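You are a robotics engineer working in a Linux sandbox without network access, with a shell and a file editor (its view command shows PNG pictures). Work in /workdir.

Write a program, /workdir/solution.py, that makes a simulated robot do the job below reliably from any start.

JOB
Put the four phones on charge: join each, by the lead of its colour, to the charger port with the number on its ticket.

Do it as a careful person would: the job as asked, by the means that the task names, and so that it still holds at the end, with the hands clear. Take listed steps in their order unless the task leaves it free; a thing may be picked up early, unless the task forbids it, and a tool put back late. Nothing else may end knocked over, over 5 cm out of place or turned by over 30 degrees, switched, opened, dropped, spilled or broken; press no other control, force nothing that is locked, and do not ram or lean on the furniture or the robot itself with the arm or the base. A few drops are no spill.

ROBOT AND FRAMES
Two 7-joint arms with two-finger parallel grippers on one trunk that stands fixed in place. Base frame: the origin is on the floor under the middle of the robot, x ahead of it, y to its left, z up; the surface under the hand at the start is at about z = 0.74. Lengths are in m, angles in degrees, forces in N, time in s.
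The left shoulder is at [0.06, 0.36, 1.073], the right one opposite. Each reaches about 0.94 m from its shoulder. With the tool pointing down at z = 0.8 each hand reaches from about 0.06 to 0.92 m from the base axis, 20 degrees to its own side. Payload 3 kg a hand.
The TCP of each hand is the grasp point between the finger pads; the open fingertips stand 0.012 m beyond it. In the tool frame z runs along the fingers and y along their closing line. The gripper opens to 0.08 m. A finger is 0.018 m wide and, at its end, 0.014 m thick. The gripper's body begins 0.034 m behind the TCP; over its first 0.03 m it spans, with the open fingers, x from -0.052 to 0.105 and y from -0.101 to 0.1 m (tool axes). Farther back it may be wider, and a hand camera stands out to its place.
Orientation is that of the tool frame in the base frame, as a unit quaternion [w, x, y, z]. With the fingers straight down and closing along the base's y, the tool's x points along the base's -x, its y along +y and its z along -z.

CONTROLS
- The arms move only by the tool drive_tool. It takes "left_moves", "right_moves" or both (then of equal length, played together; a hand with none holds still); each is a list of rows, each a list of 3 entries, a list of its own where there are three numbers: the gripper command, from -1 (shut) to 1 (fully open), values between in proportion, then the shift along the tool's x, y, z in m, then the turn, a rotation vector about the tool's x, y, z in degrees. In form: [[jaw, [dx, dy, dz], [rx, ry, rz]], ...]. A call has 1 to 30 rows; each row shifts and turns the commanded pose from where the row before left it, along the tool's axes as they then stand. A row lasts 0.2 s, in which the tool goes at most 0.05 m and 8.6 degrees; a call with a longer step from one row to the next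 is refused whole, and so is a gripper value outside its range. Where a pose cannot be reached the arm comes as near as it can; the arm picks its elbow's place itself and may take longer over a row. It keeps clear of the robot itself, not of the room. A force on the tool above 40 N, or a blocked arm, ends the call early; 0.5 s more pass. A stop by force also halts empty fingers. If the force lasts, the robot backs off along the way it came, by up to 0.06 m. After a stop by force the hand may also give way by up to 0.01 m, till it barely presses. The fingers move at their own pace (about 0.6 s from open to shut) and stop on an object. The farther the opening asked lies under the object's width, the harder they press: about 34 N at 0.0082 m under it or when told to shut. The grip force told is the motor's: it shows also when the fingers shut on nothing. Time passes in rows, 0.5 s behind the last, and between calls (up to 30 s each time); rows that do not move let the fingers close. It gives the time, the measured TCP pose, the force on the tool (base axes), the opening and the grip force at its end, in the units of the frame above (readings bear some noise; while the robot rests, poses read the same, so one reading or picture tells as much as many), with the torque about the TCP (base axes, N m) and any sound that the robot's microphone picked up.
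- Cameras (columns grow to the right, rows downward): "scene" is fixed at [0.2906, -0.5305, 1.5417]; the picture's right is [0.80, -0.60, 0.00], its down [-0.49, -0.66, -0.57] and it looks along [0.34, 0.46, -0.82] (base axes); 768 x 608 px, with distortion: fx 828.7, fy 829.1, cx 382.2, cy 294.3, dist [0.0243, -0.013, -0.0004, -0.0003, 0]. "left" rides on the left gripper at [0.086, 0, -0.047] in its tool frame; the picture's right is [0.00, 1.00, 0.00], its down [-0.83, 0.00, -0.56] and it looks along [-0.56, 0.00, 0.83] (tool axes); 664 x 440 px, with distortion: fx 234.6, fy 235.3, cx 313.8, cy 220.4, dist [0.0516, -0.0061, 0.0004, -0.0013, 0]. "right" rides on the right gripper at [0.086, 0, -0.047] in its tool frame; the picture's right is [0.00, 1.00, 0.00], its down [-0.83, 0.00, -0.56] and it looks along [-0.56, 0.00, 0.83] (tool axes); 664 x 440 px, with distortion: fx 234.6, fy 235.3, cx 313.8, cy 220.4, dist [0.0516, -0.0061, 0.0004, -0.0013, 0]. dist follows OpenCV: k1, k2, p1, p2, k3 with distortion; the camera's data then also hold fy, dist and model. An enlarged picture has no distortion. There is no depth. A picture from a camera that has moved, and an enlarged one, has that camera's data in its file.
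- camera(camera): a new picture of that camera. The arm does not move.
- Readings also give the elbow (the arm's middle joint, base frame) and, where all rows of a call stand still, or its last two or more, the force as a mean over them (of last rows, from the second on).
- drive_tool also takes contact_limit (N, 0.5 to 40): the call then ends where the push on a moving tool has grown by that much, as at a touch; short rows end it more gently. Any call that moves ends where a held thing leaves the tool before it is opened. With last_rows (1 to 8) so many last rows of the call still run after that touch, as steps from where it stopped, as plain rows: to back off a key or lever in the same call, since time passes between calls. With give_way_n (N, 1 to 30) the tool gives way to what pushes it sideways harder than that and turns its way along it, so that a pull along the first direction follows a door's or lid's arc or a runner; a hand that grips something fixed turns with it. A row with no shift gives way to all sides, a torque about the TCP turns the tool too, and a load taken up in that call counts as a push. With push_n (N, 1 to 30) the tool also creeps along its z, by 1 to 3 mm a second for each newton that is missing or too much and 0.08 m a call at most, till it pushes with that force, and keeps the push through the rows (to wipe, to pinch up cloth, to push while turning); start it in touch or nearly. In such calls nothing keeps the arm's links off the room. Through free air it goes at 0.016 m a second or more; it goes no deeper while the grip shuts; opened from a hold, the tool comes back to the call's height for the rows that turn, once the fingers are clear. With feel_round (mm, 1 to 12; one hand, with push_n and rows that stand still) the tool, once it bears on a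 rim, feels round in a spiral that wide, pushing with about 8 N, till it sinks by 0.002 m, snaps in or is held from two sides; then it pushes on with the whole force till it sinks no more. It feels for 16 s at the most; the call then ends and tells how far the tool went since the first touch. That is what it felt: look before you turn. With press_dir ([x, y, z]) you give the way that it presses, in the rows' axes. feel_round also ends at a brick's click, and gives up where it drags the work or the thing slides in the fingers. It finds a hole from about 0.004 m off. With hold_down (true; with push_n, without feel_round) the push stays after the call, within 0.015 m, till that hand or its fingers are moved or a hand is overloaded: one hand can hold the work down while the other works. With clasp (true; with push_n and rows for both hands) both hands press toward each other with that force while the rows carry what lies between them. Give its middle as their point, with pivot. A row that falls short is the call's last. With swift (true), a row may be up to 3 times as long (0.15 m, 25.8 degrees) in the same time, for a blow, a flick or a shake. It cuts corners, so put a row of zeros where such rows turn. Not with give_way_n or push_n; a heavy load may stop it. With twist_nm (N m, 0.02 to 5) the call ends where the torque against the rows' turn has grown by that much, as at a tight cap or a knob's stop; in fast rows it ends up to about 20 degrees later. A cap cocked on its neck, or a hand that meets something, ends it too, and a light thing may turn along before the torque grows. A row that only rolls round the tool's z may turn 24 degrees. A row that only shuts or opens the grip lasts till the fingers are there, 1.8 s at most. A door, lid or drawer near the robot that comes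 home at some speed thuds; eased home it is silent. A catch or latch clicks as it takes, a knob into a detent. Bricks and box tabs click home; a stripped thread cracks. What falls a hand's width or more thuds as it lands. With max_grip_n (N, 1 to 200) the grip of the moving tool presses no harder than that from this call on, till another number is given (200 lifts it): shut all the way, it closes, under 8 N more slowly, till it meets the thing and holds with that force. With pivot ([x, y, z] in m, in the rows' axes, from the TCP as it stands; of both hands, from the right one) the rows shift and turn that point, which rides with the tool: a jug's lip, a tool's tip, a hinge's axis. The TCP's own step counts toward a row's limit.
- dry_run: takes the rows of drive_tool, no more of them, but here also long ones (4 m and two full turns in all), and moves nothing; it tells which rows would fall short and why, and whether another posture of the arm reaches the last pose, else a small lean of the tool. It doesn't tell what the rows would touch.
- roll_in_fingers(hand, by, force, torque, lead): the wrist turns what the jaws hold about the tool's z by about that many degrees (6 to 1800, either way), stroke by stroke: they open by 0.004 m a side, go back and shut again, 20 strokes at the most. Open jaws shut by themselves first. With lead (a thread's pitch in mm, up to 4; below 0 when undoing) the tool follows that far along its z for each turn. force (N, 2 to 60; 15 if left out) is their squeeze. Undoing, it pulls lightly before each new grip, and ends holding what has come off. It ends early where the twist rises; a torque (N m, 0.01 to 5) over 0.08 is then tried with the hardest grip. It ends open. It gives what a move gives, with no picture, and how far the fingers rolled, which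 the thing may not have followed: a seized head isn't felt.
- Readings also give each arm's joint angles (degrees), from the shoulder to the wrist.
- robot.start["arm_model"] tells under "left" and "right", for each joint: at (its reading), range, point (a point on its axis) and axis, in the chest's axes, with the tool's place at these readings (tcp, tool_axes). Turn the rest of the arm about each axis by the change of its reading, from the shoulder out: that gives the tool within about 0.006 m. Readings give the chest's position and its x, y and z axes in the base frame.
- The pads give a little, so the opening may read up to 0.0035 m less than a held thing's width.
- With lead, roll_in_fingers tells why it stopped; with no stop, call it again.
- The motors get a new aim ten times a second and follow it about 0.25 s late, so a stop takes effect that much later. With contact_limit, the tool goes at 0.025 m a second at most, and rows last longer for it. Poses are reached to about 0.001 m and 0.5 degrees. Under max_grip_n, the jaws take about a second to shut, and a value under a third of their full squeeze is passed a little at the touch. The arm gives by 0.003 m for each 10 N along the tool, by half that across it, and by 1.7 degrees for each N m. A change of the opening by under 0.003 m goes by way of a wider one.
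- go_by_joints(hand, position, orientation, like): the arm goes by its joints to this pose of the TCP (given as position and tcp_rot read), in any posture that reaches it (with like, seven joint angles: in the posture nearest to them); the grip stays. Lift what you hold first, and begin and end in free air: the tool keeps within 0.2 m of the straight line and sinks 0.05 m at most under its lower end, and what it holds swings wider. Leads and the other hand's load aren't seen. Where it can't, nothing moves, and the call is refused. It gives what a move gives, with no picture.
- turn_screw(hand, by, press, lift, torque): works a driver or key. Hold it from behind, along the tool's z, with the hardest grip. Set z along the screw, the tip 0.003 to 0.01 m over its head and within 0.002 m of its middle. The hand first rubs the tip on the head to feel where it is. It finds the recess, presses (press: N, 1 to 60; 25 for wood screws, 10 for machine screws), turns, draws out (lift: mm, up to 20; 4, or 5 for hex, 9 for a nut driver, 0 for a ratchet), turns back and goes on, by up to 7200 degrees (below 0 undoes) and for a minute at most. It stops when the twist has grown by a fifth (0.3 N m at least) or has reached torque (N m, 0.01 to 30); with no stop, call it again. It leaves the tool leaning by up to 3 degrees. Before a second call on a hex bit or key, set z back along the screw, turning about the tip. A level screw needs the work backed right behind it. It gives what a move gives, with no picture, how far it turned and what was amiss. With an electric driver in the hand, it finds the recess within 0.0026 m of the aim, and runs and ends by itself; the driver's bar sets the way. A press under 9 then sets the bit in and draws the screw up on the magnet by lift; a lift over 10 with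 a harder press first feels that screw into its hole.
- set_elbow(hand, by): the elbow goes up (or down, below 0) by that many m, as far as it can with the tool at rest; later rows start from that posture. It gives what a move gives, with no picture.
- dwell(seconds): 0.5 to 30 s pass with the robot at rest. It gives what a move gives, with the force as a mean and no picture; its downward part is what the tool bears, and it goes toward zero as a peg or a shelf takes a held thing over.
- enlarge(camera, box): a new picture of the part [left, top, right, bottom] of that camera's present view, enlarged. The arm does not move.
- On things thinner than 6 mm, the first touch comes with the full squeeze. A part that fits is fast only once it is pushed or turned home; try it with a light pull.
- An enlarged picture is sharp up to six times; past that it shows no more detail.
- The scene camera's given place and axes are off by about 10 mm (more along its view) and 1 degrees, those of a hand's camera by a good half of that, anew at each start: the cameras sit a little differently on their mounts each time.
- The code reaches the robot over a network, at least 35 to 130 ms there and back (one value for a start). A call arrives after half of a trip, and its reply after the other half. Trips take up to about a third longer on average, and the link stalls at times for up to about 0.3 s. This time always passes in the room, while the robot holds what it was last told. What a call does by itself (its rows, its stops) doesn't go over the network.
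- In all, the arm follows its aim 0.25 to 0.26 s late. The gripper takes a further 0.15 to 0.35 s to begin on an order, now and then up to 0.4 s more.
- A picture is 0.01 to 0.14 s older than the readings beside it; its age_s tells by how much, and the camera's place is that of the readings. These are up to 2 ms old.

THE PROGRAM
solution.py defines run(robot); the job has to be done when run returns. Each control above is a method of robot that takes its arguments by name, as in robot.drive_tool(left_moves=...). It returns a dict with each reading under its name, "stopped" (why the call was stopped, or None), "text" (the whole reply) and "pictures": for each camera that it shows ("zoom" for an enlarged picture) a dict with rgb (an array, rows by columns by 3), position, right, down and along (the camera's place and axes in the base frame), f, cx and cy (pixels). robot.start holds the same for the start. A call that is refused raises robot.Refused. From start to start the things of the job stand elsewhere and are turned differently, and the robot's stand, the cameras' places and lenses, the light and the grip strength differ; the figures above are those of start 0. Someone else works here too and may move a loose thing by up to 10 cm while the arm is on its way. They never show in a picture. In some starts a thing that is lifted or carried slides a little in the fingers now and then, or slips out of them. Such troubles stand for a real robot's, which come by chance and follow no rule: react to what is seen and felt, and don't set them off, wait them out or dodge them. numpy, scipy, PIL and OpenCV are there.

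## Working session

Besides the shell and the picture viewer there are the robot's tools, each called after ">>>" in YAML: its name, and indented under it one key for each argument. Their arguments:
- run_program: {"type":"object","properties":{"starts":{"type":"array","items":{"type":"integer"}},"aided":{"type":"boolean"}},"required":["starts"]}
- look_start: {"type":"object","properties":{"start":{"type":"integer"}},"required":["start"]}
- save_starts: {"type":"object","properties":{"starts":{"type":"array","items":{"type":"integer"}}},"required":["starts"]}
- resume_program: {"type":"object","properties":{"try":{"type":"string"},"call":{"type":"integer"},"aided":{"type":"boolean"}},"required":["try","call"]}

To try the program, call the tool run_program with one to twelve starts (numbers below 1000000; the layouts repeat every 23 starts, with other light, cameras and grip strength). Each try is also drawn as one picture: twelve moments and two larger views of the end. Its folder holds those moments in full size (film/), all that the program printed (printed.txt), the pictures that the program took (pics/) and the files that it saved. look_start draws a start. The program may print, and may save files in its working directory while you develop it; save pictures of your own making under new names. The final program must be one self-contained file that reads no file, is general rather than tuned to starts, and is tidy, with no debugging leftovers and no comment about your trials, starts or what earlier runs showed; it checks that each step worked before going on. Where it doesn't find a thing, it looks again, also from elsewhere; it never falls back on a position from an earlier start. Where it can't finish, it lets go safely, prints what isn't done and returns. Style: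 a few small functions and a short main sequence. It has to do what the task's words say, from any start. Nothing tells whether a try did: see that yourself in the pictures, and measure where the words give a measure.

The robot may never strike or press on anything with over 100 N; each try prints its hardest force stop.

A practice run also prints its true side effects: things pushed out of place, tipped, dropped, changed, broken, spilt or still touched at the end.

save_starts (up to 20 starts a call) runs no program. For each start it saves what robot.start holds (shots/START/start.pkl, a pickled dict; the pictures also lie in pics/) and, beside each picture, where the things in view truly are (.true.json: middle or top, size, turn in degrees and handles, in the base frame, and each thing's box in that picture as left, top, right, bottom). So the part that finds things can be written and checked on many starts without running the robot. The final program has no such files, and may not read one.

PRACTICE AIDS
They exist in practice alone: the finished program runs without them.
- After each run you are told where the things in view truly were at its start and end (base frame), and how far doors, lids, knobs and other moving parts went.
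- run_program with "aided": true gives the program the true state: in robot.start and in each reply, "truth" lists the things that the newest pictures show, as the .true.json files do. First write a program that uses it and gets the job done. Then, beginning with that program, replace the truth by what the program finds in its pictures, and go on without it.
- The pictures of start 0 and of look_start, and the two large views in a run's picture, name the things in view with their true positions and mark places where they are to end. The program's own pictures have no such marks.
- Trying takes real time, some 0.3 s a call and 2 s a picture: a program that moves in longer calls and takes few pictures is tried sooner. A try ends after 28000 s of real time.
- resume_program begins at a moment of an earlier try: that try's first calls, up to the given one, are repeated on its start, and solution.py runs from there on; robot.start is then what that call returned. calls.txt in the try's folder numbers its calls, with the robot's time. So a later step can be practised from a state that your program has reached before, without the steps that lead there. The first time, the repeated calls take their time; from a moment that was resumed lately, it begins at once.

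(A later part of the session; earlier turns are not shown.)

View /workdir/dev/g.png

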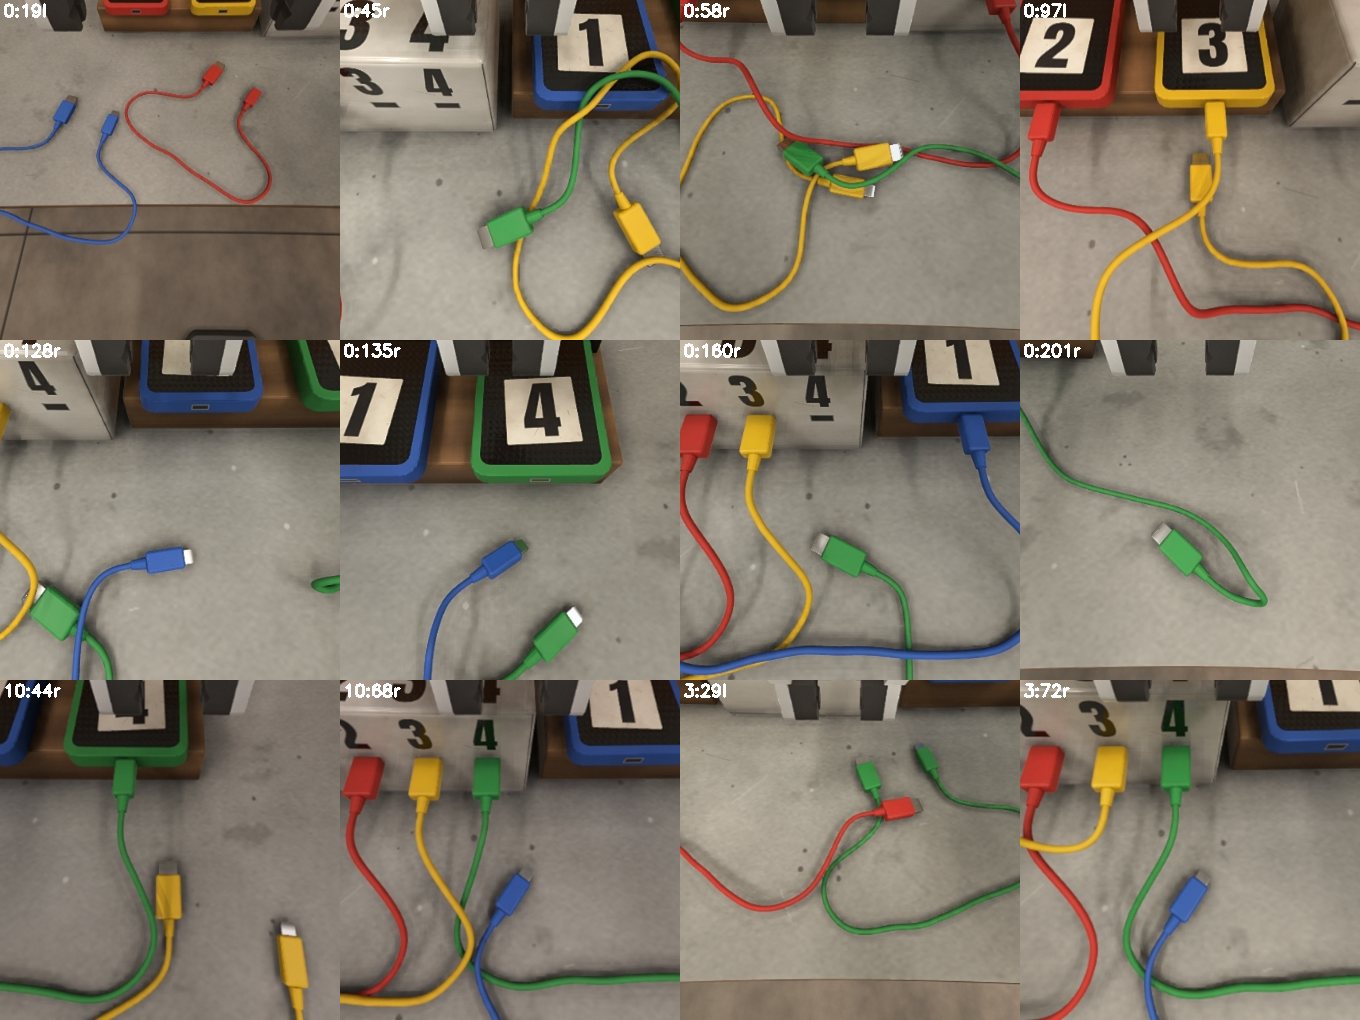

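```bash
cd /workdir && wc -l src/*.py && cat src/a_head.py src/b_view.py
```

```text
   86 src/a_head.py
  167 src/b_view.py
  280 src/c_rack.py
  221 src/d_plugs.py
  359 src/e_act.py
  232 src/z_main.py
 1345 total
"""Join each phone, by the lead of its colour, to the charger port named on its ticket.

Lengths are in metres, angles in degrees and forces in newtons, in the robot's base frame.
"""
from dataclasses import dataclass, field, replace
from functools import cached_property
from itertools import combinations, permutations, product

import cv2
import numpy as np
from scipy.optimize import least_squares, linear_sum_assignment
from scipy.spatial.transform import Rotation

HUES = {"red": 4, "yellow": 48, "green": 133, "blue": 222}
SATURATION = {"red": 0.75, "yellow": 0.85, "green": 0.6, "blue": 0.72}
TABLE_Z = 0.74
PORT_HEIGHT, PHONE_HEIGHT, CHARGER_HEIGHT = 0.046, 0.0525, 0.085
PORT_SPACING = 0.036
BODY = {"wide": (0.026, 0.016, 0.008), "narrow": (0.024, 0.012, 0.008)}  # length, width, thickness
TONGUE = {"wide": 0.009, "narrow": 0.007}
SLEEVE = 0.009  # length of the sleeve behind a plug's body
HANG = 0.42  # how far a lead that is held by one plug hangs down
SPAN = 0.30  # how far apart a lead's plugs may be with the lead still slack
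BERTH = 0.048  # how far to the side of its ports a lead may come to lie, with room for a finger
STRIDE = 0.004  # between the places of a traced lead
CARRY_HEIGHT = 0.105  # of the grasp point over the table: the fingertips then clear the charger
PITCH = 10  # forward lean of the fingers: it adds reach and keeps the hand clear of the charger
UP = np.array([0.0, 0.0, 1.0])


class Trouble(Exception):
    """A step did not work; the text says how."""


def heading(yaw):
    angle = np.radians(yaw)
    return np.stack([np.cos(angle), np.sin(angle), 0 * angle], -1)


def yaw_of(direction):
    return np.degrees(np.arctan2(direction[1], direction[0]))


def turned(points, yaw):
    return points @ np.array([heading(yaw), heading(yaw + 90), UP])


def wrapped(angle):
    return (angle + 180) % 360 - 180


def distance(a, b):
    return np.linalg.norm(np.subtract(a, b), axis=-1)


def other_kind(kind):
    return "wide" if kind == "narrow" else "narrow"


def box_points(xs, ys, zs, step=0.01):
    ranges = [np.linspace(low, high, int(np.ceil((high - low) / step)) + 1) for low, high in (xs, ys, zs)]
    return np.stack(np.meshgrid(*ranges), -1).reshape(-1, 3)


def tool_axes(yaw, pitch, roll=0.0):
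    """Fingers down, swung forward by pitch and sideways by roll, the whole turned by yaw."""
    return Rotation.from_euler("ZXY", [yaw, roll, 180 - pitch], degrees=True).as_matrix()


def grid(origin, step_down, step_right, shape):
    """Points of a plane, laid out like the pixels of a picture."""
    rows, columns = np.mgrid[:shape[0], :shape[1]]
    return origin + rows[..., None] * np.asarray(step_down) + columns[..., None] * np.asarray(step_right)


def best_match(image, template):
    """Score and sub-pixel (row, column) of the template's middle where it fits best."""
    score = cv2.matchTemplate(image, template, cv2.TM_CCOEFF_NORMED)
    r, c = np.unravel_index(score.argmax(), score.shape)
    if not (0 < r < score.shape[0] - 1 and 0 < c < score.shape[1] - 1):
        return 0.0, None
    before, after = score[[r - 1, r], [c, c - 1]], score[[r + 1, r], [c, c + 1]]
    shift = (after - before) / (2 * (2 * score[r, c] - before - after) + 1e-9)
    return float(score[r, c]), np.array([r, c]) + shift + (np.array(template.shape) - 1) / 2


# ---------------------------------------------------------------- cameras and arms

class View:
    """A picture from a hand's camera, with the geometry to map places onto it."""

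    def __init__(self, picture, hand, enlarged=False):
        self.hand, self.tool_place, self.tool_axes = hand, hand.position, hand.axes
        self.rgb = picture["rgb"].astype(np.float32)
        self.focal = np.array([picture["f"], picture.get("fy", picture["f"])])
        self.centre = np.array([picture["cx"], picture["cy"]])
        self.dist = np.asarray(picture.get("dist", np.zeros(5)), float)
        self.given_place = np.asarray(picture["position"], float)
        self.given_axes = Rotation.from_matrix(np.transpose([picture[k] for k in ("right", "down", "along")]))
        self.clear = np.ones(self.rgb.shape[:2], np.float32)
        if not enlarged:
            self.clear[int(self.centre[1] + 0.28 * self.focal[1]):] = 0  # the fingers show there

    def pose(self, mount=None):
        """True place and axes of the camera; mount is its shift and turn from the given ones."""
        mount = self.hand.mount if mount is None else mount
        axes = self.given_axes * Rotation.from_rotvec(mount[3:6])
        return self.given_place + self.given_axes.apply(mount[:3]), axes.as_matrix()

    def from_tool(self, points):
        return self.tool_place + points @ self.tool_axes.T

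    def bearings(self, points, mount=None):
        place, axes = self.pose(mount)
        local = (points - place) @ axes
        return local / np.maximum(local[..., 2:], 1e-3)

    def pixels(self, points):
        x, y, _ = np.moveaxis(self.bearings(points), -1, 0)
        k1, k2, p1, p2, k3 = self.dist
        r2 = np.minimum(x * x + y * y, 4.0)
        gain = 1 + r2 * (k1 + r2 * (k2 + r2 * k3))
        bent = [x * gain + 2 * p1 * x * y + p2 * (r2 + 2 * x * x), y * gain + p1 * (r2 + 2 * y * y) + 2 * p2 * x * y]
        return np.stack(bent, -1) * self.focal + self.centre

    def sample(self, points, *images):
        """The images' values at a grid of places."""
        where = self.pixels(points).astype(np.float32)
        return [cv2.remap(image, where, None, cv2.INTER_LINEAR) for image in images]

    def on_level(self, bearings, z, mount=None):
        place, axes = self.pose(mount)
        rays = bearings @ axes.T
        return place + rays * (z - place[2]) / rays[..., 2:]

    @cached_property
    def colours(self):
        """For each lead colour, how strongly (0 to 1) each pixel shows it."""
        hue, saturation, value = cv2.split(cv2.cvtColor(self.rgb / self.hand.grey, cv2.COLOR_RGB2HSV))
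        vivid = saturation * value / (value + 0.02)
        near = {name: abs(wrapped(hue - own)) for name, own in HUES.items()}
        reach = {"red": 16, "yellow": 16, "green": 45, "blue": 45}
        return {name: np.clip(vivid / SATURATION[name] / 0.6 - 0.45, 0, 1) * np.clip((reach[name] - near[name]) / 5, 0, 1)
                for name in HUES}


class Hand:
    """One arm with its gripper and camera."""

    def __init__(self, robot, name):
        self.robot, self.name = robot, name
        self.side = 1 if name == "left" else -1
        self.shoulder = np.array([0.06, 0.36 * self.side, 1.073])
        self.mount, self.grey, self.table = np.zeros(6), np.ones(3, np.float32), TABLE_Z
        self.ports = {}  # the ports' places as this hand's camera measured them
        self.grip_box = None  # the part of the camera's picture that shows what the fingers hold
        self.angles, self.jaw = np.array([0.0, 0.0, 0.0]), 1.0
        self.tried = []  # where it has tried to grasp
        self.heard_pop = False  # the sound of a plug leaving its port
        self.read(robot.start)
        self.first_joints = self.joints

    def read(self, reply):
        self.position = np.array(reply[self.name + "_position"], float)
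        self.axes = Rotation.from_quat(np.roll(reply[self.name + "_tcp_rot"], -1)).as_matrix()
        self.force = np.array(reply[self.name + "_force"], float)
        self.opening, self.joints = reply[self.name + "_grip_width"], list(reply[self.name + "_joint angles"])
        self.heard_pop |= "pop" in reply["text"].partition("heard")[2]
        return reply

    def spare_reach(self, position, angles):
        """How far the arm is from being stretched out at that pose."""
        fingers = tool_axes(*angles)[:, 2]
        span = position - 0.207 * fingers - self.shoulder
        along = span @ fingers
        return 0.719 - np.hypot(along, np.linalg.norm(np.cross(span, fingers), axis=-1) - 0.088)

    def within_reach(self, position, angles):
        """The position, drawn toward the shoulder as far as the arm needs."""
        position = np.array(position, float)
        inward = (self.shoulder - position) * [1, 1, 0]
        while self.spare_reach(position, angles) < 0.02:
            position += 0.005 * inward / np.linalg.norm(inward)
        return position

    def drive(self, rows, **options):
        for first in range(0, len(rows), 30):
            reply = self.read(self.robot.drive_tool(**{self.name + "_moves": rows[first:first + 30]}, **options))
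            if reply["stopped"]:
                break
        return reply

    def measured_angles(self, near_yaw):
        yaw, roll, lean = Rotation.from_matrix(self.axes @ tool_axes(0, 0).T).as_euler("ZXY", degrees=True)
        return np.array([near_yaw + wrapped(yaw - near_yaw), -lean, roll])

    def follow(self, waypoints, step=0.04, **options):
        """Go through (position, angles) in straight lines. With options, a stop is the caller's affair."""
        position, angles, rows = self.position, self.measured_angles(self.angles[0]), []
        for goal, goal_angles in waypoints:
            shift, turn = goal - position, goal_angles - angles
            count = int(max(np.linalg.norm(shift) / step, np.abs(turn).sum() / 7)) + 1
            poses = [tool_axes(*(angles + turn * k / count)) for k in range(count + 1)]
            rows += [[self.jaw, (shift @ a / count).tolist(), Rotation.from_matrix(a.T @ b).as_rotvec(degrees=True).tolist()]
                     for a, b in zip(poses, poses[1:])]
            position, angles = goal, np.array(goal_angles, float)
        reply, halfway, self.angles = self.drive(rows, **options), (self.angles[0] + angles[0]) / 2, angles
        if not options and (reply["stopped"] or np.linalg.norm(position - self.position) > 0.02):
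            self.angles = self.measured_angles(halfway)
            raise Trouble(f"the {self.name} arm did not get where it was sent ({reply['stopped']})")
        return reply

    def move(self, position, angles=None, **options):
        """Go in a straight line; angles are yaw, pitch and roll."""
        return self.follow([(position, self.angles if angles is None else angles)], **options)

    def settle(self, position, tolerance=0.0007):
        """Correct the position until the readings agree with it."""
        for _ in range(5):
            miss = position - self.position
            if np.abs(miss).max() < tolerance:
                break
            self.move(self.position + 0.75 * miss)

    def grip(self, opening):
        self.jaw = opening / 0.04 - 1
        self.drive([[self.jaw, [0, 0, 0], [0, 0, 0]]])

    def look(self, box=None):
        self.read(self.robot.dwell(seconds=0.5))
        if box is None:
            return View(self.robot.camera(camera=self.name)["pictures"][self.name], self)
        return View(self.robot.enlarge(camera=self.name, box=box)["pictures"]["zoom"], self, enlarged=True)

    def look_from(self, position, angles):
        self.move(self.within_reach(position, angles), angles)
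        return self.look()

    def rise(self, step=0.04):
        if self.position[2] < self.table + CARRY_HEIGHT - 0.005:
            self.move(np.array([*self.position[:2], self.table + CARRY_HEIGHT]), step=step)

    def park(self):
        """Go out of the other arm's way, and unwind the shoulder if it has wandered."""
        self.rise()
        self.move(np.array([0.58, 0.46 * self.side, 1.0]), (0, 0, 0))
        if abs(self.joints[0] - self.first_joints[0]) > 35:
            note("unwind", self.joints)
            self.read(self.robot.go_by_joints(hand=self.name, position=self.position.tolist(), orientation=[0, 0, 1, 0],
                                              like=self.first_joints))
            note("unwound", self.joints)
```

```bash
cd /workdir && cat src/c_rack.py
```

```text
# ---------------------------------------------------------------- camera calibration

def table_patches(view, points):
    """The table's grain seen from above, and where nothing covers it."""
    balanced = view.rgb / view.hand.grey
    tint = cv2.blur(np.ptp(balanced, axis=2) / (balanced.max(2) + 0.07), (3, 3))
    grain, bare = view.sample(points, np.log(balanced.mean(2) + 0.07), view.clear * (tint < 0.17))
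    grain = cv2.GaussianBlur(grain, (0, 0), 0.8) - cv2.GaussianBlur(grain, (0, 0), 3)
    return grain, cv2.erode((bare > 0.99).astype(np.uint8), np.ones((29, 29)), borderValue=0)


def match_table(views, points, search):
    """Bearings of the same spots of the table in pairs of views."""
    maps, half, matches = [table_patches(view, points) for view in views], 12, []
    edge = half + search
    for (a, (grain_a, bare_a)), (b, (grain_b, bare_b)) in combinations(zip(views, maps), 2):
        pairs = []
        for r, c in product(range(edge, points.shape[0] - edge, 16), range(edge, points.shape[1] - edge, 16)):
            if bare_a[r, c] and bare_b[r, c]:
                score, at = best_match(grain_b[r - edge:r + edge + 1, c - edge:c + edge + 1],
                                       grain_a[r - half:r + half + 1, c - half:c + half + 1])
                if score > 0.72:
                    pairs.append([points[r, c], points[r, c] + np.append(at - edge, 0) * 0.001])
        if pairs:
            pairs = np.array(pairs)
            matches.append((a, a.bearings(pairs[:, 0]), b, b.bearings(pairs[:, 1])))
    return matches


def calibrate(hand, views, front):
    """Find the camera's true mounting and the table's height, such that all views agree."""
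    def misfit(x):
        gaps = [(a.on_level(p, x[6], x) - b.on_level(q, x[6], x))[:, :2].ravel() for a, p, b, q in matches]
        return 1000 * np.concatenate(gaps)

    for search, scale in ((16, 1.0), (5, 0.3), (3, 0.2)):
        points = grid(np.array([front[0] - 0.24, front[1] - 0.27, hand.table]), [0.001, 0, 0], [0, 0.001, 0], (245, 540))
        matches = match_table(views, points, search)
        if len(matches) < len(views):
            raise Trouble(f"the {hand.name} camera shows too little of the table")
        fit = least_squares(misfit, np.append(hand.mount, hand.table), loss="soft_l1", f_scale=scale, x_scale=0.005)
        fit = least_squares(misfit, fit.x, loss="cauchy", f_scale=scale, x_scale=0.005)
        hand.mount, hand.table = fit.x[:6], fit.x[6]
    note("calibrated", hand.name, len(fit.fun), np.median(abs(fit.fun)), hand.mount[:3] * 1000, np.degrees(hand.mount[3:]), hand.table)
    if np.median(abs(fit.fun)) > 0.5:
        raise Trouble(f"the {hand.name} camera's views disagree")


# ---------------------------------------------------------------- phones, charger and tickets

@dataclass
class Rack:
    """The row of phones with the charger among them."""
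    middle: np.ndarray  # middle of the line of the charger's ports
    yaw: float  # direction in which plugs go in
    phones: dict  # colour -> place of the phone's port
    slots: dict = field(default_factory=dict)  # colour -> its charger port, counted from the left
    seated: set = field(default_factory=set)  # (colour, kind) of the plugs that are in
    edge: float = None  # depth of the table's front edge

    @property
    def inward(self):
        return heading(self.yaw)

    @property
    def left(self):
        return heading(self.yaw + 90)

    def local(self, points):
        """Depth behind the ports' face and distance to the left of the charger's middle."""
        return (points - self.middle) @ self.inward, (points - self.middle) @ self.left

    def port(self, colour, kind, hand=None):
        """Where a plug belongs, by that hand's own measure if it has one."""
        if kind == "narrow":
            name, place = colour, self.phones[colour]
        else:
            name = self.slots[colour]
            place = self.middle + (1.5 - name) * PORT_SPACING * self.left
        return hand.ports.get(name, np.array([*place[:2], hand.table + PORT_HEIGHT])) if hand else place

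    def box_of(self, colour, kind=None):
        """A phone or a seated plug as a box: depth from, to; left from, to; height from, to."""
        left = self.local(self.port(colour, kind or "narrow"))[1]
        if kind:
            return -0.038, 0, left - 0.009, left + 0.009, PORT_HEIGHT - 0.006, PORT_HEIGHT + 0.007
        return 0, 0.16, left - 0.04, left + 0.04, PORT_HEIGHT - 0.008, PHONE_HEIGHT

    def boxes(self):
        """All that stands on the table."""
        boxes = [(0, 0.11, -0.079, 0.079, 0, CHARGER_HEIGHT)] + [self.box_of(*name) for name in self.seated]
        for colour in self.phones:
            _, _, right, left, _, top = phone = self.box_of(colour)
            strap = (0.085, 0.115, right - 0.01, left + 0.01, 0, top + 0.007)
            boxes += [phone, strap, (0.005, 0.16, right - 0.014, left + 0.014, 0, 0.04)]
        return boxes

    def height(self, points, margin):
        """The height over the table of whatever stands within margin of each point."""
        depth, left = self.local(points)
        return np.max([top * ((depth > d0 - margin) & (depth < d1 + margin) & (left > l0 - margin) & (left < l1 + margin))
                       for d0, d1, l0, l1, _, top in self.boxes()], axis=0)

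    def face(self, middle, half_width, half_height, pixel):
        """An upright picture grid on the ports' face."""
        shape = (2 * round(half_height / pixel) + 1, 2 * round(half_width / pixel) + 1)
        corner = middle + pixel * (shape[0] // 2 * UP + shape[1] // 2 * self.left)
        return grid(corner, -pixel * UP, -pixel * self.left, shape)


def find_phone(views, colour):
    """The place of a phone's port, from its coloured frame round a dark screen with a white ticket."""
    points = grid(np.array([0.6, -0.55, TABLE_Z + PHONE_HEIGHT]), [0.002, 0, 0], [0, 0.002, 0], (200, 550))
    frame, screen, ticket = np.zeros((3, 42, 39), np.float32)
    frame[:3, 4:-4] = frame[4:, :3] = frame[4:, -3:] = 1
    screen[4:-2, 4:7] = screen[4:-2, -7:-4] = screen[33:, 4:-4] = 1
    ticket[8:29, 9:14] = ticket[8:29, -14:-9] = 1
    best, place = 0.3, None
    for view in views:
        light = (view.rgb / view.hand.grey).min(2)
        layers = view.sample(points, view.colours[colour], np.clip(1.6 - 2 * light, 0, 1), np.clip(light, 0, 1))
        score = np.prod([cv2.matchTemplate(layer, part / part.sum(), cv2.TM_CCORR)
                         for layer, part in zip(layers, (frame, screen, ticket))], axis=0)
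        r, c = np.unravel_index(score.argmax(), score.shape)
        if score[r, c] > best:
            best, place = score[r, c], points[r, c + 19] + (PORT_HEIGHT - PHONE_HEIGHT) * UP
    if place is None:
        raise Trouble(f"the {colour} phone is not to be seen")
    return place


def line_yaw(points):
    """The direction square to a row of points."""
    points = np.array(points)
    return -np.degrees(np.arctan(np.polyfit(points[:, 1], points[:, 0], 1)[0]))


def find_rack(views):
    """The phones, and the charger in the widest gap between them."""
    phones = {colour: find_phone(views, colour) for colour in HUES}
    row = np.array(sorted(phones.values(), key=lambda place: place[1]))
    gap = np.diff(row[:, 1]).argmax()
    return Rack(row[gap:gap + 2].mean(0), line_yaw(row), phones)


def sight_port(view, rack, guess, width, height, search):
    """Where a dark opening of that size shows on the face near the guess, or None."""
    pixel, margin = 0.00025, 0.002
    points = rack.face(guess, width / 2 + margin + search, height / 2 + margin + search, pixel)
    bright, clear = view.sample(points, view.rgb.max(2), view.clear)
    towards = guess - view.pose()[0]
    if clear.min() < 0.99 or towards @ rack.inward < 0.5 * np.linalg.norm(towards):
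        return None
    hole = np.zeros((2 * round(height / 2 / pixel) + 1, 2 * round(width / 2 / pixel) + 1), np.float32)
    template = cv2.GaussianBlur(np.pad(hole, round(margin / pixel), constant_values=1), (0, 0), 2.5)
    score, at = best_match(bright, template)
    return points[0, 0] - pixel * (at[0] * UP + at[1] * rack.left) if score > 0.75 else None


def locate_port(views, rack, guess, width, height):
    """A port's place where the lines of sight from several views meet, or None."""
    for search in (0.009, 0.002):
        sights = [(view.pose()[0], sight_port(view, rack, guess, width, height, search)) for view in views]
        sights = [(eye, (spot - eye) / np.linalg.norm(spot - eye)) for eye, spot in sights if spot is not None]
        if len(sights) < 2:
            return None
        eyes, rays = np.moveaxis(sights, 1, 0)
        fit = least_squares(lambda x: np.append(np.cross(x - eyes, rays), 0.02 * (x - guess)), guess,
                            loss="soft_l1", f_scale=0.0003, x_scale=0.001, gtol=None)
        guess = fit.x
    return guess


def locate_ports(views, rack):
    """All ports that these views show: the phones' by colour, the charger's by place from the left."""
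    ports = {colour: locate_port(views, rack, place, 0.009, 0.004) for colour, place in rack.phones.items()}
    for slot in range(4):
        ports[slot] = locate_port(views, rack, rack.middle + (1.5 - slot) * PORT_SPACING * rack.left, 0.0135, 0.0055)
    return {name: place for name, place in ports.items() if place is not None}


def glyph(picture):
    """The digit in the middle of an upright picture, scaled to a standard size, or None."""
    _, ink = cv2.threshold(np.clip(picture, 0, 255).astype(np.uint8), 0, 1, cv2.THRESH_BINARY_INV | cv2.THRESH_OTSU)
    count, labels, stats, _ = cv2.connectedComponentsWithStats(ink)
    inner = [k for k in range(1, count) if stats[k, 0] > 0 and stats[k, 0] + stats[k, 2] < ink.shape[1]]
    if not inner:
        return None
    k = max(inner, key=lambda k: stats[k, 4])
    left, top, width, height = stats[k, :4]
    scale = 48 / height
    shift = [[scale, 0, 20 - scale * (left + width / 2)], [0, scale, 4 - scale * top]]
    digit = cv2.GaussianBlur(cv2.warpAffine((labels == k).astype(np.float32), np.array(shift), (40, 56)), (0, 0), 1.5)
    return (digit - digit.mean()) / digit.std()


def glyphs(views, points):
    """The digit on a grid of places, from each view that shows all of it."""
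    samples = [view.sample(points, view.rgb.mean(2), view.clear) for view in views]
    digits = [glyph(picture) for picture, clear in samples if clear.min() > 0.99]
    return [digit for digit in digits if digit is not None]


def read_tickets(views, rack):
    """For each phone, the charger port whose printed number looks like the one on its ticket."""
    labels = [glyphs(views, rack.face(rack.middle + (1.5 - slot) * PORT_SPACING * rack.left + 0.0215 * UP,
                                      0.014, 0.0155, 0.0004)) for slot in range(4)]
    likeness = np.zeros((4, 4))
    for row, (colour, port) in enumerate(rack.phones.items()):
        corner = port + 0.063 * rack.inward + 0.021 * rack.left + (PHONE_HEIGHT - PORT_HEIGHT) * UP
        ticket = glyphs(views, grid(corner, -0.0005 * rack.inward, -0.0005 * rack.left, (104, 85)))
        if not ticket or not all(labels):
            raise Trouble(f"the {colour} phone's ticket or the charger's numbers can't be seen")
        likeness[row] = [np.median([np.mean(a * b) for a, b in product(ticket, label)]) for label in labels]
    rows, slots = linear_sum_assignment(-likeness)
    note("tickets", slots, likeness[rows, slots])
    if likeness[rows, slots].min() < 0.75:
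        raise Trouble("the tickets can't be read")
    return dict(zip(rack.phones, slots.tolist()))


def table_edge(hand, rack):
    """The depth at which the brightness takes a step all along the rack."""
    depths = np.arange(-0.3, -0.14, 0.002)
    corner = rack.middle + depths[0] * rack.inward - (PORT_HEIGHT * UP + (0.15 - 0.2 * hand.side) * rack.left)
    points = grid(corner, 0.002 * rack.inward, 0.003 * rack.left, (len(depths), 100))
    view = look_down(hand, rack, points[35, 50], 0.25)
    hand.park()
    profile = np.median(np.log(view.sample(points, view.rgb + 20)[0]), axis=1)
    return depths[2 + np.linalg.norm(profile[4:] - profile[:-4], axis=1).argmax()]


def overview(hand, aside):
    """A view of the whole work place; it also tells what grey looks like to this camera."""
    view = hand.look_from([0.6 + aside, (0.17 + aside) * hand.side, 1.0], (0, 15, 0))
    points = grid(np.array([0.58, -0.25, TABLE_Z]), [0.005, 0, 0], [0, 0.005, 0], (30, 100))
    rgb, clear = view.sample(points, view.rgb, view.clear)
    hand.grey = np.median(rgb[clear > 0.99], axis=0)
    return view


def study_half(hand, rack, aside):
    """Look at this hand's half of the rack from several poses, and calibrate its camera on them."""
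    poses = [(-0.08, 0.20, 0.17, -45, 10, 0), (-0.05, 0.20, 0.12, 0, 10, 0), (-0.10, 0.17, 0.15, 0, 0, 20),
             (-0.07, 0.12, 0.13, 0, 22, 0), (-0.10, 0.12, 0.14, 0, -10, 0), (-0.10, 0.06, 0.15, 0, 5, -20),
             (-0.05, 0.04, 0.12, 0, 10, 0), (-0.07, 0.06, 0.16, 45, 10, 0)]
    views = []
    for depth, out, height, yaw, pitch, roll in poses:
        place = rack.middle + (depth + aside / 2) * rack.inward + (out + aside) * hand.side * rack.left
        views.append(hand.look_from([*place[:2], TABLE_Z + height], (rack.yaw + yaw * hand.side, pitch, -roll * hand.side)))
    hand.park()
    calibrate(hand, views, rack.middle + 0.12 * hand.side * rack.left)
    column, row = views[0].pixels(views[0].from_tool(np.array([-0.002, 0, 0.009]))).astype(int).tolist()
    hand.grip_box = [column - 66, row - 44, column + 66, row + 44]
    return views


def study_rack(hands, aside):
    """Find the rack, each hand's ports in it, and which charger port each phone is to have."""
    wide_views = [overview(hand, aside) for hand in hands]
    for hand in hands:
        hand.park()
    rack = find_rack(wide_views)
    close_views = [study_half(hand, rack, aside) for hand in hands]
    rack = find_rack(wide_views)
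    for hand, views in zip(hands, close_views):
        hand.ports = locate_ports(views, rack)
    ports = {name: [hand.ports[name] for hand in hands if name in hand.ports] for name in (*HUES, *range(4))}
    if not all(ports.values()):
        raise Trouble("not all ports are to be seen")
    ports = {name: np.mean(places, axis=0) for name, places in ports.items()}
    rack = Rack(np.mean([ports[slot] for slot in range(4)], axis=0), line_yaw(list(ports.values())),
                {colour: ports[colour] for colour in HUES})
    note("rack", rack.middle, rack.yaw, {n: (hands[0].ports[n] - hands[1].ports[n]) * 1000 for n in ports if all(n in h.ports for h in hands)})
    rack.slots = read_tickets(wide_views + sum(close_views, []), rack)
    rack.edge = table_edge(hands[0], rack)
    note("edge", rack.edge)
    return rack
```

```bash
cd /workdir && cat src/d_plugs.py
```

```text
# ---------------------------------------------------------------- seeing plugs and leads

@dataclass
class Plug:
    colour: str
    kind: str
    place: np.ndarray  # middle of its body
    yaw: float  # the way its tongue points
    misfit: float = 0.0
    on_edge: bool = False

    @property
    def name(self):
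        return self.colour, self.kind


def plug_shape(kind, on_edge=False):
    """Points on a plug's rounded body and on its sleeve; x points to the tongue."""
    ball = np.array([p for p in product((0, 0.5, 1), repeat=3) if max(p) == 1])
    corner = np.array(BODY[kind]) / 2 + 0.0018 * (ball / np.linalg.norm(ball, axis=1, keepdims=True) - 1)
    body = np.vstack([corner * signs for signs in product((-1, 1), repeat=3)])
    ring = np.array([np.roll(heading(angle), 1) for angle in range(0, 360, 20)])
    rear = np.array([-BODY[kind][0] / 2, 0, 0])
    sleeve = np.vstack([rear + 0.0037 * ring, rear - [SLEEVE, 0, 0] + 0.0028 * ring])
    return [body[:, [0, 2, 1]] if on_edge else body, sleeve]


def fill_hull(image, pixels):
    cv2.fillConvexPoly(image, cv2.convexHull(np.round(pixels * 16).astype(np.int32)), 1, shift=4)


class Plan:
    """A view redrawn as from straight above, at the level of the leads, without the phones and seated plugs."""

    def __init__(self, view, rack, middle, half_size, pixel, level=0.004):
        self.view, self.pixel, self.eye = view, pixel, view.pose()[0]
        shape = tuple(2 * round(half / pixel) + 1 for half in half_size)
        self.origin = np.array([*(middle[:2] - pixel * (np.array(shape) // 2)), view.hand.table + level])
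        points = grid(self.origin, [pixel, 0, 0], [0, pixel, 0], shape)
        clear, *layers = view.sample(points, view.clear, *view.colours.values())
        self.seen, self.colours = clear > 0.99, {}
        for colour, layer in zip(HUES, layers):
            hidden = np.zeros(shape, np.uint8)
            for kind in [None] + [kind for kind in BODY if (colour, kind) in rack.seated]:
                corners = np.array(list(product(*np.reshape(rack.box_of(colour, kind), (3, 2)) + [-0.003, 0.003])))
                fill_hull(hidden, self.pixels(turned(corners, rack.yaw) + [*rack.middle[:2], view.hand.table]))
            self.colours[colour] = layer * (clear > 0.99) * (hidden == 0)
            self.seen &= hidden == 0
        self.clutter = np.max(list(self.colours.values()), axis=0)

    def others(self, colour):
        return np.max([layer for name, layer in self.colours.items() if name != colour], axis=0)

    def pixels(self, points):
        """Column and row at which the points show."""
        rays = points - self.eye
        level = self.eye + rays * (self.origin[2] - self.eye[2]) / np.minimum(rays[..., 2:], -1e-3)
        return (level - self.origin)[..., 1::-1] / self.pixel

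    def place(self, row, column):
        return self.origin + self.pixel * np.array([row, column, 0])

    def at(self, layer, points):
        columns, rows = np.moveaxis(np.round(self.pixels(points)).astype(int), -1, 0)
        return layer[np.clip(rows, 0, layer.shape[0] - 1), np.clip(columns, 0, layer.shape[1] - 1)]


def fit_lying(plan, colour, kind, on_edge=False):
    """The pose near the plan's middle at which a plug's outline best fits the colour."""
    own, others = plan.colours[colour], plan.others(colour)
    missing = np.clip(1 - own - 0.75 * others - 0.5 * ~plan.seen, 0, 1).astype(np.float32)
    centre, half = np.array(own.shape) // 2, round(0.028 / plan.pixel)
    middle = plan.place(*centre) + (BODY[kind][1] / 2 - 0.004) * on_edge * UP
    disc = cv2.getStructuringElement(cv2.MORPH_ELLIPSE, (2 * round(0.0035 / plan.pixel) + 1,) * 2)
    parts = plug_shape(kind, on_edge)
    parts.append(np.array(list(product((-0.02, -0.04), (-0.006, 0.006), (0,)))))  # where the lead leaves

    def attempt(yaw):
        body, sleeve, lead = masks = np.zeros((3, 2 * half + 1, 2 * half + 1), np.float32)
        for mask, part in zip(masks, parts):
            fill_hull(mask, plan.pixels(middle + turned(part, yaw)) - centre[::-1] + half)
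        inside = np.maximum(body, sleeve)
        rim = cv2.dilate(inside, disc) * (1 - inside) * (1 - lead)
        cost = cv2.matchTemplate(missing, inside, cv2.TM_CCORR) + cv2.matchTemplate(own, rim, cv2.TM_CCORR)
        r, c = np.unravel_index(cost.argmin(), cost.shape)
        place = [*plan.place(r + half, c + half)[:2], middle[2]]
        return Plug(colour, kind, np.array(place), wrapped(yaw), cost[r, c] / inside.sum(), on_edge)

    rough = min(map(attempt, range(0, 360, 12)), key=lambda plug: plug.misfit)
    return min((attempt(rough.yaw + turn) for turn in np.arange(-7.5, 8, 1.5)), key=lambda plug: plug.misfit)


def thick_spots(plan, colour, count=4):
    """Places where a colour is broader than a lead."""
    size = round(0.009 / plan.pixel)
    thick = cv2.blur(plan.colours[colour], (size, size))
    for _ in range(count):
        r, c = np.unravel_index(cv2.blur(thick, (size, size)).argmax(), thick.shape)
        if thick[r, c] < 0.55:
            return
        yield plan.place(r, c)
        cv2.circle(thick, (int(c), int(r)), round(0.018 / plan.pixel), 0, -1)


def find_plugs(plans, rack, colour):
    """The loose plugs of a lead, by kind; one that doesn't show is left out."""
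    kinds = [kind for kind in BODY if (colour, kind) not in rack.seated]
    fits = []
    for plan in plans:
        for spot in thick_spots(plan, colour):
            nearest = min(np.linalg.norm(spot - other.eye) for other in plans)
            if np.linalg.norm(spot - plan.eye) < nearest + 0.06:
                patch = Plan(plan.view, rack, spot, (0.038, 0.038), 0.001)
                fits.append([fit_lying(patch, colour, kind) for kind in kinds])
    options = [[None] + [fit[k] for fit in fits] for k in range(len(kinds))]

    def cost(choice):
        found = [plug for plug in choice if plug]
        same = len(found) == 2 and np.linalg.norm(found[0].place - found[1].place) < 0.011
        return sum(plug.misfit if plug else 0.55 for plug in choice) + 10 * same

    return {plug.kind: plug for plug in min(product(*options), key=cost) if plug}


def survey(hands, rack, shift):
    """Plans of the table in front of the rack, one from each hand; shift is forward and outward."""
    plans = []
    for hand in sorted(hands, key=lambda hand: hand.side * rack.local(hand.position)[1]):
        place = rack.middle + (shift[0] - 0.1) * rack.inward + (0.2 + shift[1]) * hand.side * rack.left
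        view = hand.look_from([*place[:2], hand.table + 0.19], (rack.yaw, -3, 0))
        plans.append(Plan(view, rack, hand.position + [0.03, 0, 0], (0.2, 0.34), 0.001))
    return plans


def nearest_plan(plans, place):
    return min(plans, key=lambda plan: np.linalg.norm(plan.eye - place))


def look_down(hand, rack, place, height):
    """A view from the camera at that height over the place."""
    angles = (rack.yaw, -10, 0)
    return hand.look_from([*place[:2], hand.table + height] - tool_axes(*angles) @ [0.086, 0, -0.047], angles)


def look_closely(hand, rack, plug):
    """See a plug from above; gives its exact pose, or None, and a plan of what lies round it."""
    for _ in range(3):
        view = look_down(hand, rack, plug.place - 0.012 * rack.inward, 0.175)
        patch = Plan(view, rack, plug.place, (0.045, 0.045), 0.0005)
        fits = [fit_lying(patch, plug.colour, kind, on_edge) for kind, on_edge in product(BODY, (False, True))
                if (plug.colour, kind) not in rack.seated]
        seen = min(fits, key=lambda fit: fit.misfit + 0.06 * fit.on_edge)
        note("close", seen, [round(float(f.misfit), 2) for f in fits], TRUTHOF(seen))
        if seen.misfit > 0.5 or np.linalg.norm(seen.place - plug.place) < 0.014:
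            break
        plug = seen
    return seen if seen.misfit <= 0.5 else None, Plan(view, rack, plug.place, (0.11, 0.11), 0.0005)


def looks_seated(hand, rack, name):
    """Whether a plug, seen from above, sits square and right home in its port."""
    home = rack.port(*name, hand) - BODY[name[1]][0] / 2 * rack.inward
    view = look_down(hand, rack, home - 0.02 * rack.inward, 0.18)
    seen = fit_lying(Plan(view, replace(rack, seated=set()), home, (0.033, 0.033), 0.0004, home[2] - hand.table), *name)
    depth, left = np.subtract(rack.local(seen.place), rack.local(home))
    note("seated?", name, depth * 1000, left * 1000, seen.yaw - rack.yaw, seen.misfit, TRUTHOF(seen))
    return seen.misfit < 0.35 and abs(seen.yaw - rack.yaw) < 4 and depth > -0.0006 and abs(left) < 0.002


def trace_lead(plan, colour, start, yaw):
    """Places along a lead that leaves start about that way, as far as it shows; it may pass under others."""
    own = cv2.GaussianBlur(plan.colours[colour], (0, 0), 0.001 / plan.pixel)
    worth = np.max([own, 0.42 * plan.others(colour), 0.35 * ~plan.seen], axis=0) - 0.5
    turns = np.arange(-21, 22, 7)
    yaws, scores = yaw + 2.0 * turns, np.zeros(len(turns))
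    paths = np.tile(plan.place(*plan.pixels(start)[::-1]), (len(turns), 1, 1))
    best, best_score = paths[0], 0
    while scores[0] > best_score - 2.5 and paths.shape[1] * STRIDE < 1.5 * SPAN:
        yaws = (yaws[:, None] + turns).ravel()
        ends = np.repeat(paths[:, -1], len(turns), axis=0) + STRIDE * heading(yaws)
        scores = (scores[:, None] - (turns / 35) ** 2).ravel() + plan.at(worth, ends)
        keep = np.argsort(-scores)[:80]
        yaws, scores, paths = yaws[keep], scores[keep], np.hstack([paths[keep // len(turns)], ends[keep, None]])
        if scores[0] > best_score:
            best, best_score = paths[0], scores[0]
    return best


def see_hold(view, plug, hold):
    """How a plug sits in the fingers, from its near and far edges in an enlarged view, or None.

    A hold is the x and z of the body's middle in the tool's frame, and the pitch that sets it level.
    """
    half = 0.37 * BODY[plug.kind][1]
    points = grid(np.array([hold[0] - 0.04, -half, hold[1]]), [0.0001, 0, 0], [0, half / 10, 0], (800, 21))
    own, rgb = view.sample(view.from_tool(points), cv2.GaussianBlur(view.colours[plug.colour], (0, 0), 1.0), view.rgb)
    cover = (own > 0.15).mean(1)
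    runs = np.flatnonzero(np.diff(np.concatenate([[0], cover > 0.9, [0]]))).reshape(-1, 2)
    if not len(runs):
        return None
    first, near = runs[np.diff(runs).argmax()]
    faded = np.flatnonzero(cover[:first + 1] < 0.5).max(initial=0)  # the top may mirror the room before it ends
    profile = np.log(np.median(rgb, axis=1) + 20)
    sharpness = np.linalg.norm(profile[6:] - profile[:-6], axis=1)
    far = 3 + np.argmax(sharpness * np.exp(-((np.arange(len(sharpness)) + 13 - faded) / 50) ** 2))
    eye, body = (view.pose()[0] - view.tool_place) @ view.tool_axes, plug_shape(plug.kind)[0]

    def slopes(places):
        return np.arctan2(places[:, 0] - eye[0], places[:, 2] - eye[2])

    def misfit(x):
        outline = slopes([x[0], 0, x[1]] + body @ tool_axes(0, x[2]))
        gaps = [outline.min(), outline.max()] - slopes(points[[far, near - 1], 10])
        return np.append(gaps / 0.002, (x - hold) / [0.002, 0.005, 10])

    fit = least_squares(misfit, hold, x_scale=[0.001, 0.001, 3])
    SHOW(view, [view.pixels(view.from_tool([fit.x[0], 0, fit.x[1]] + body @ tool_axes(0, fit.x[2])))])
    note("hold", fit.x * [1000, 1000, 1], "from", hold * [1000, 1000, 1], 2 * fit.cost, HELDTRUTH(view.hand, plug))
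    return fit.x if fit.cost < 6 else None
```

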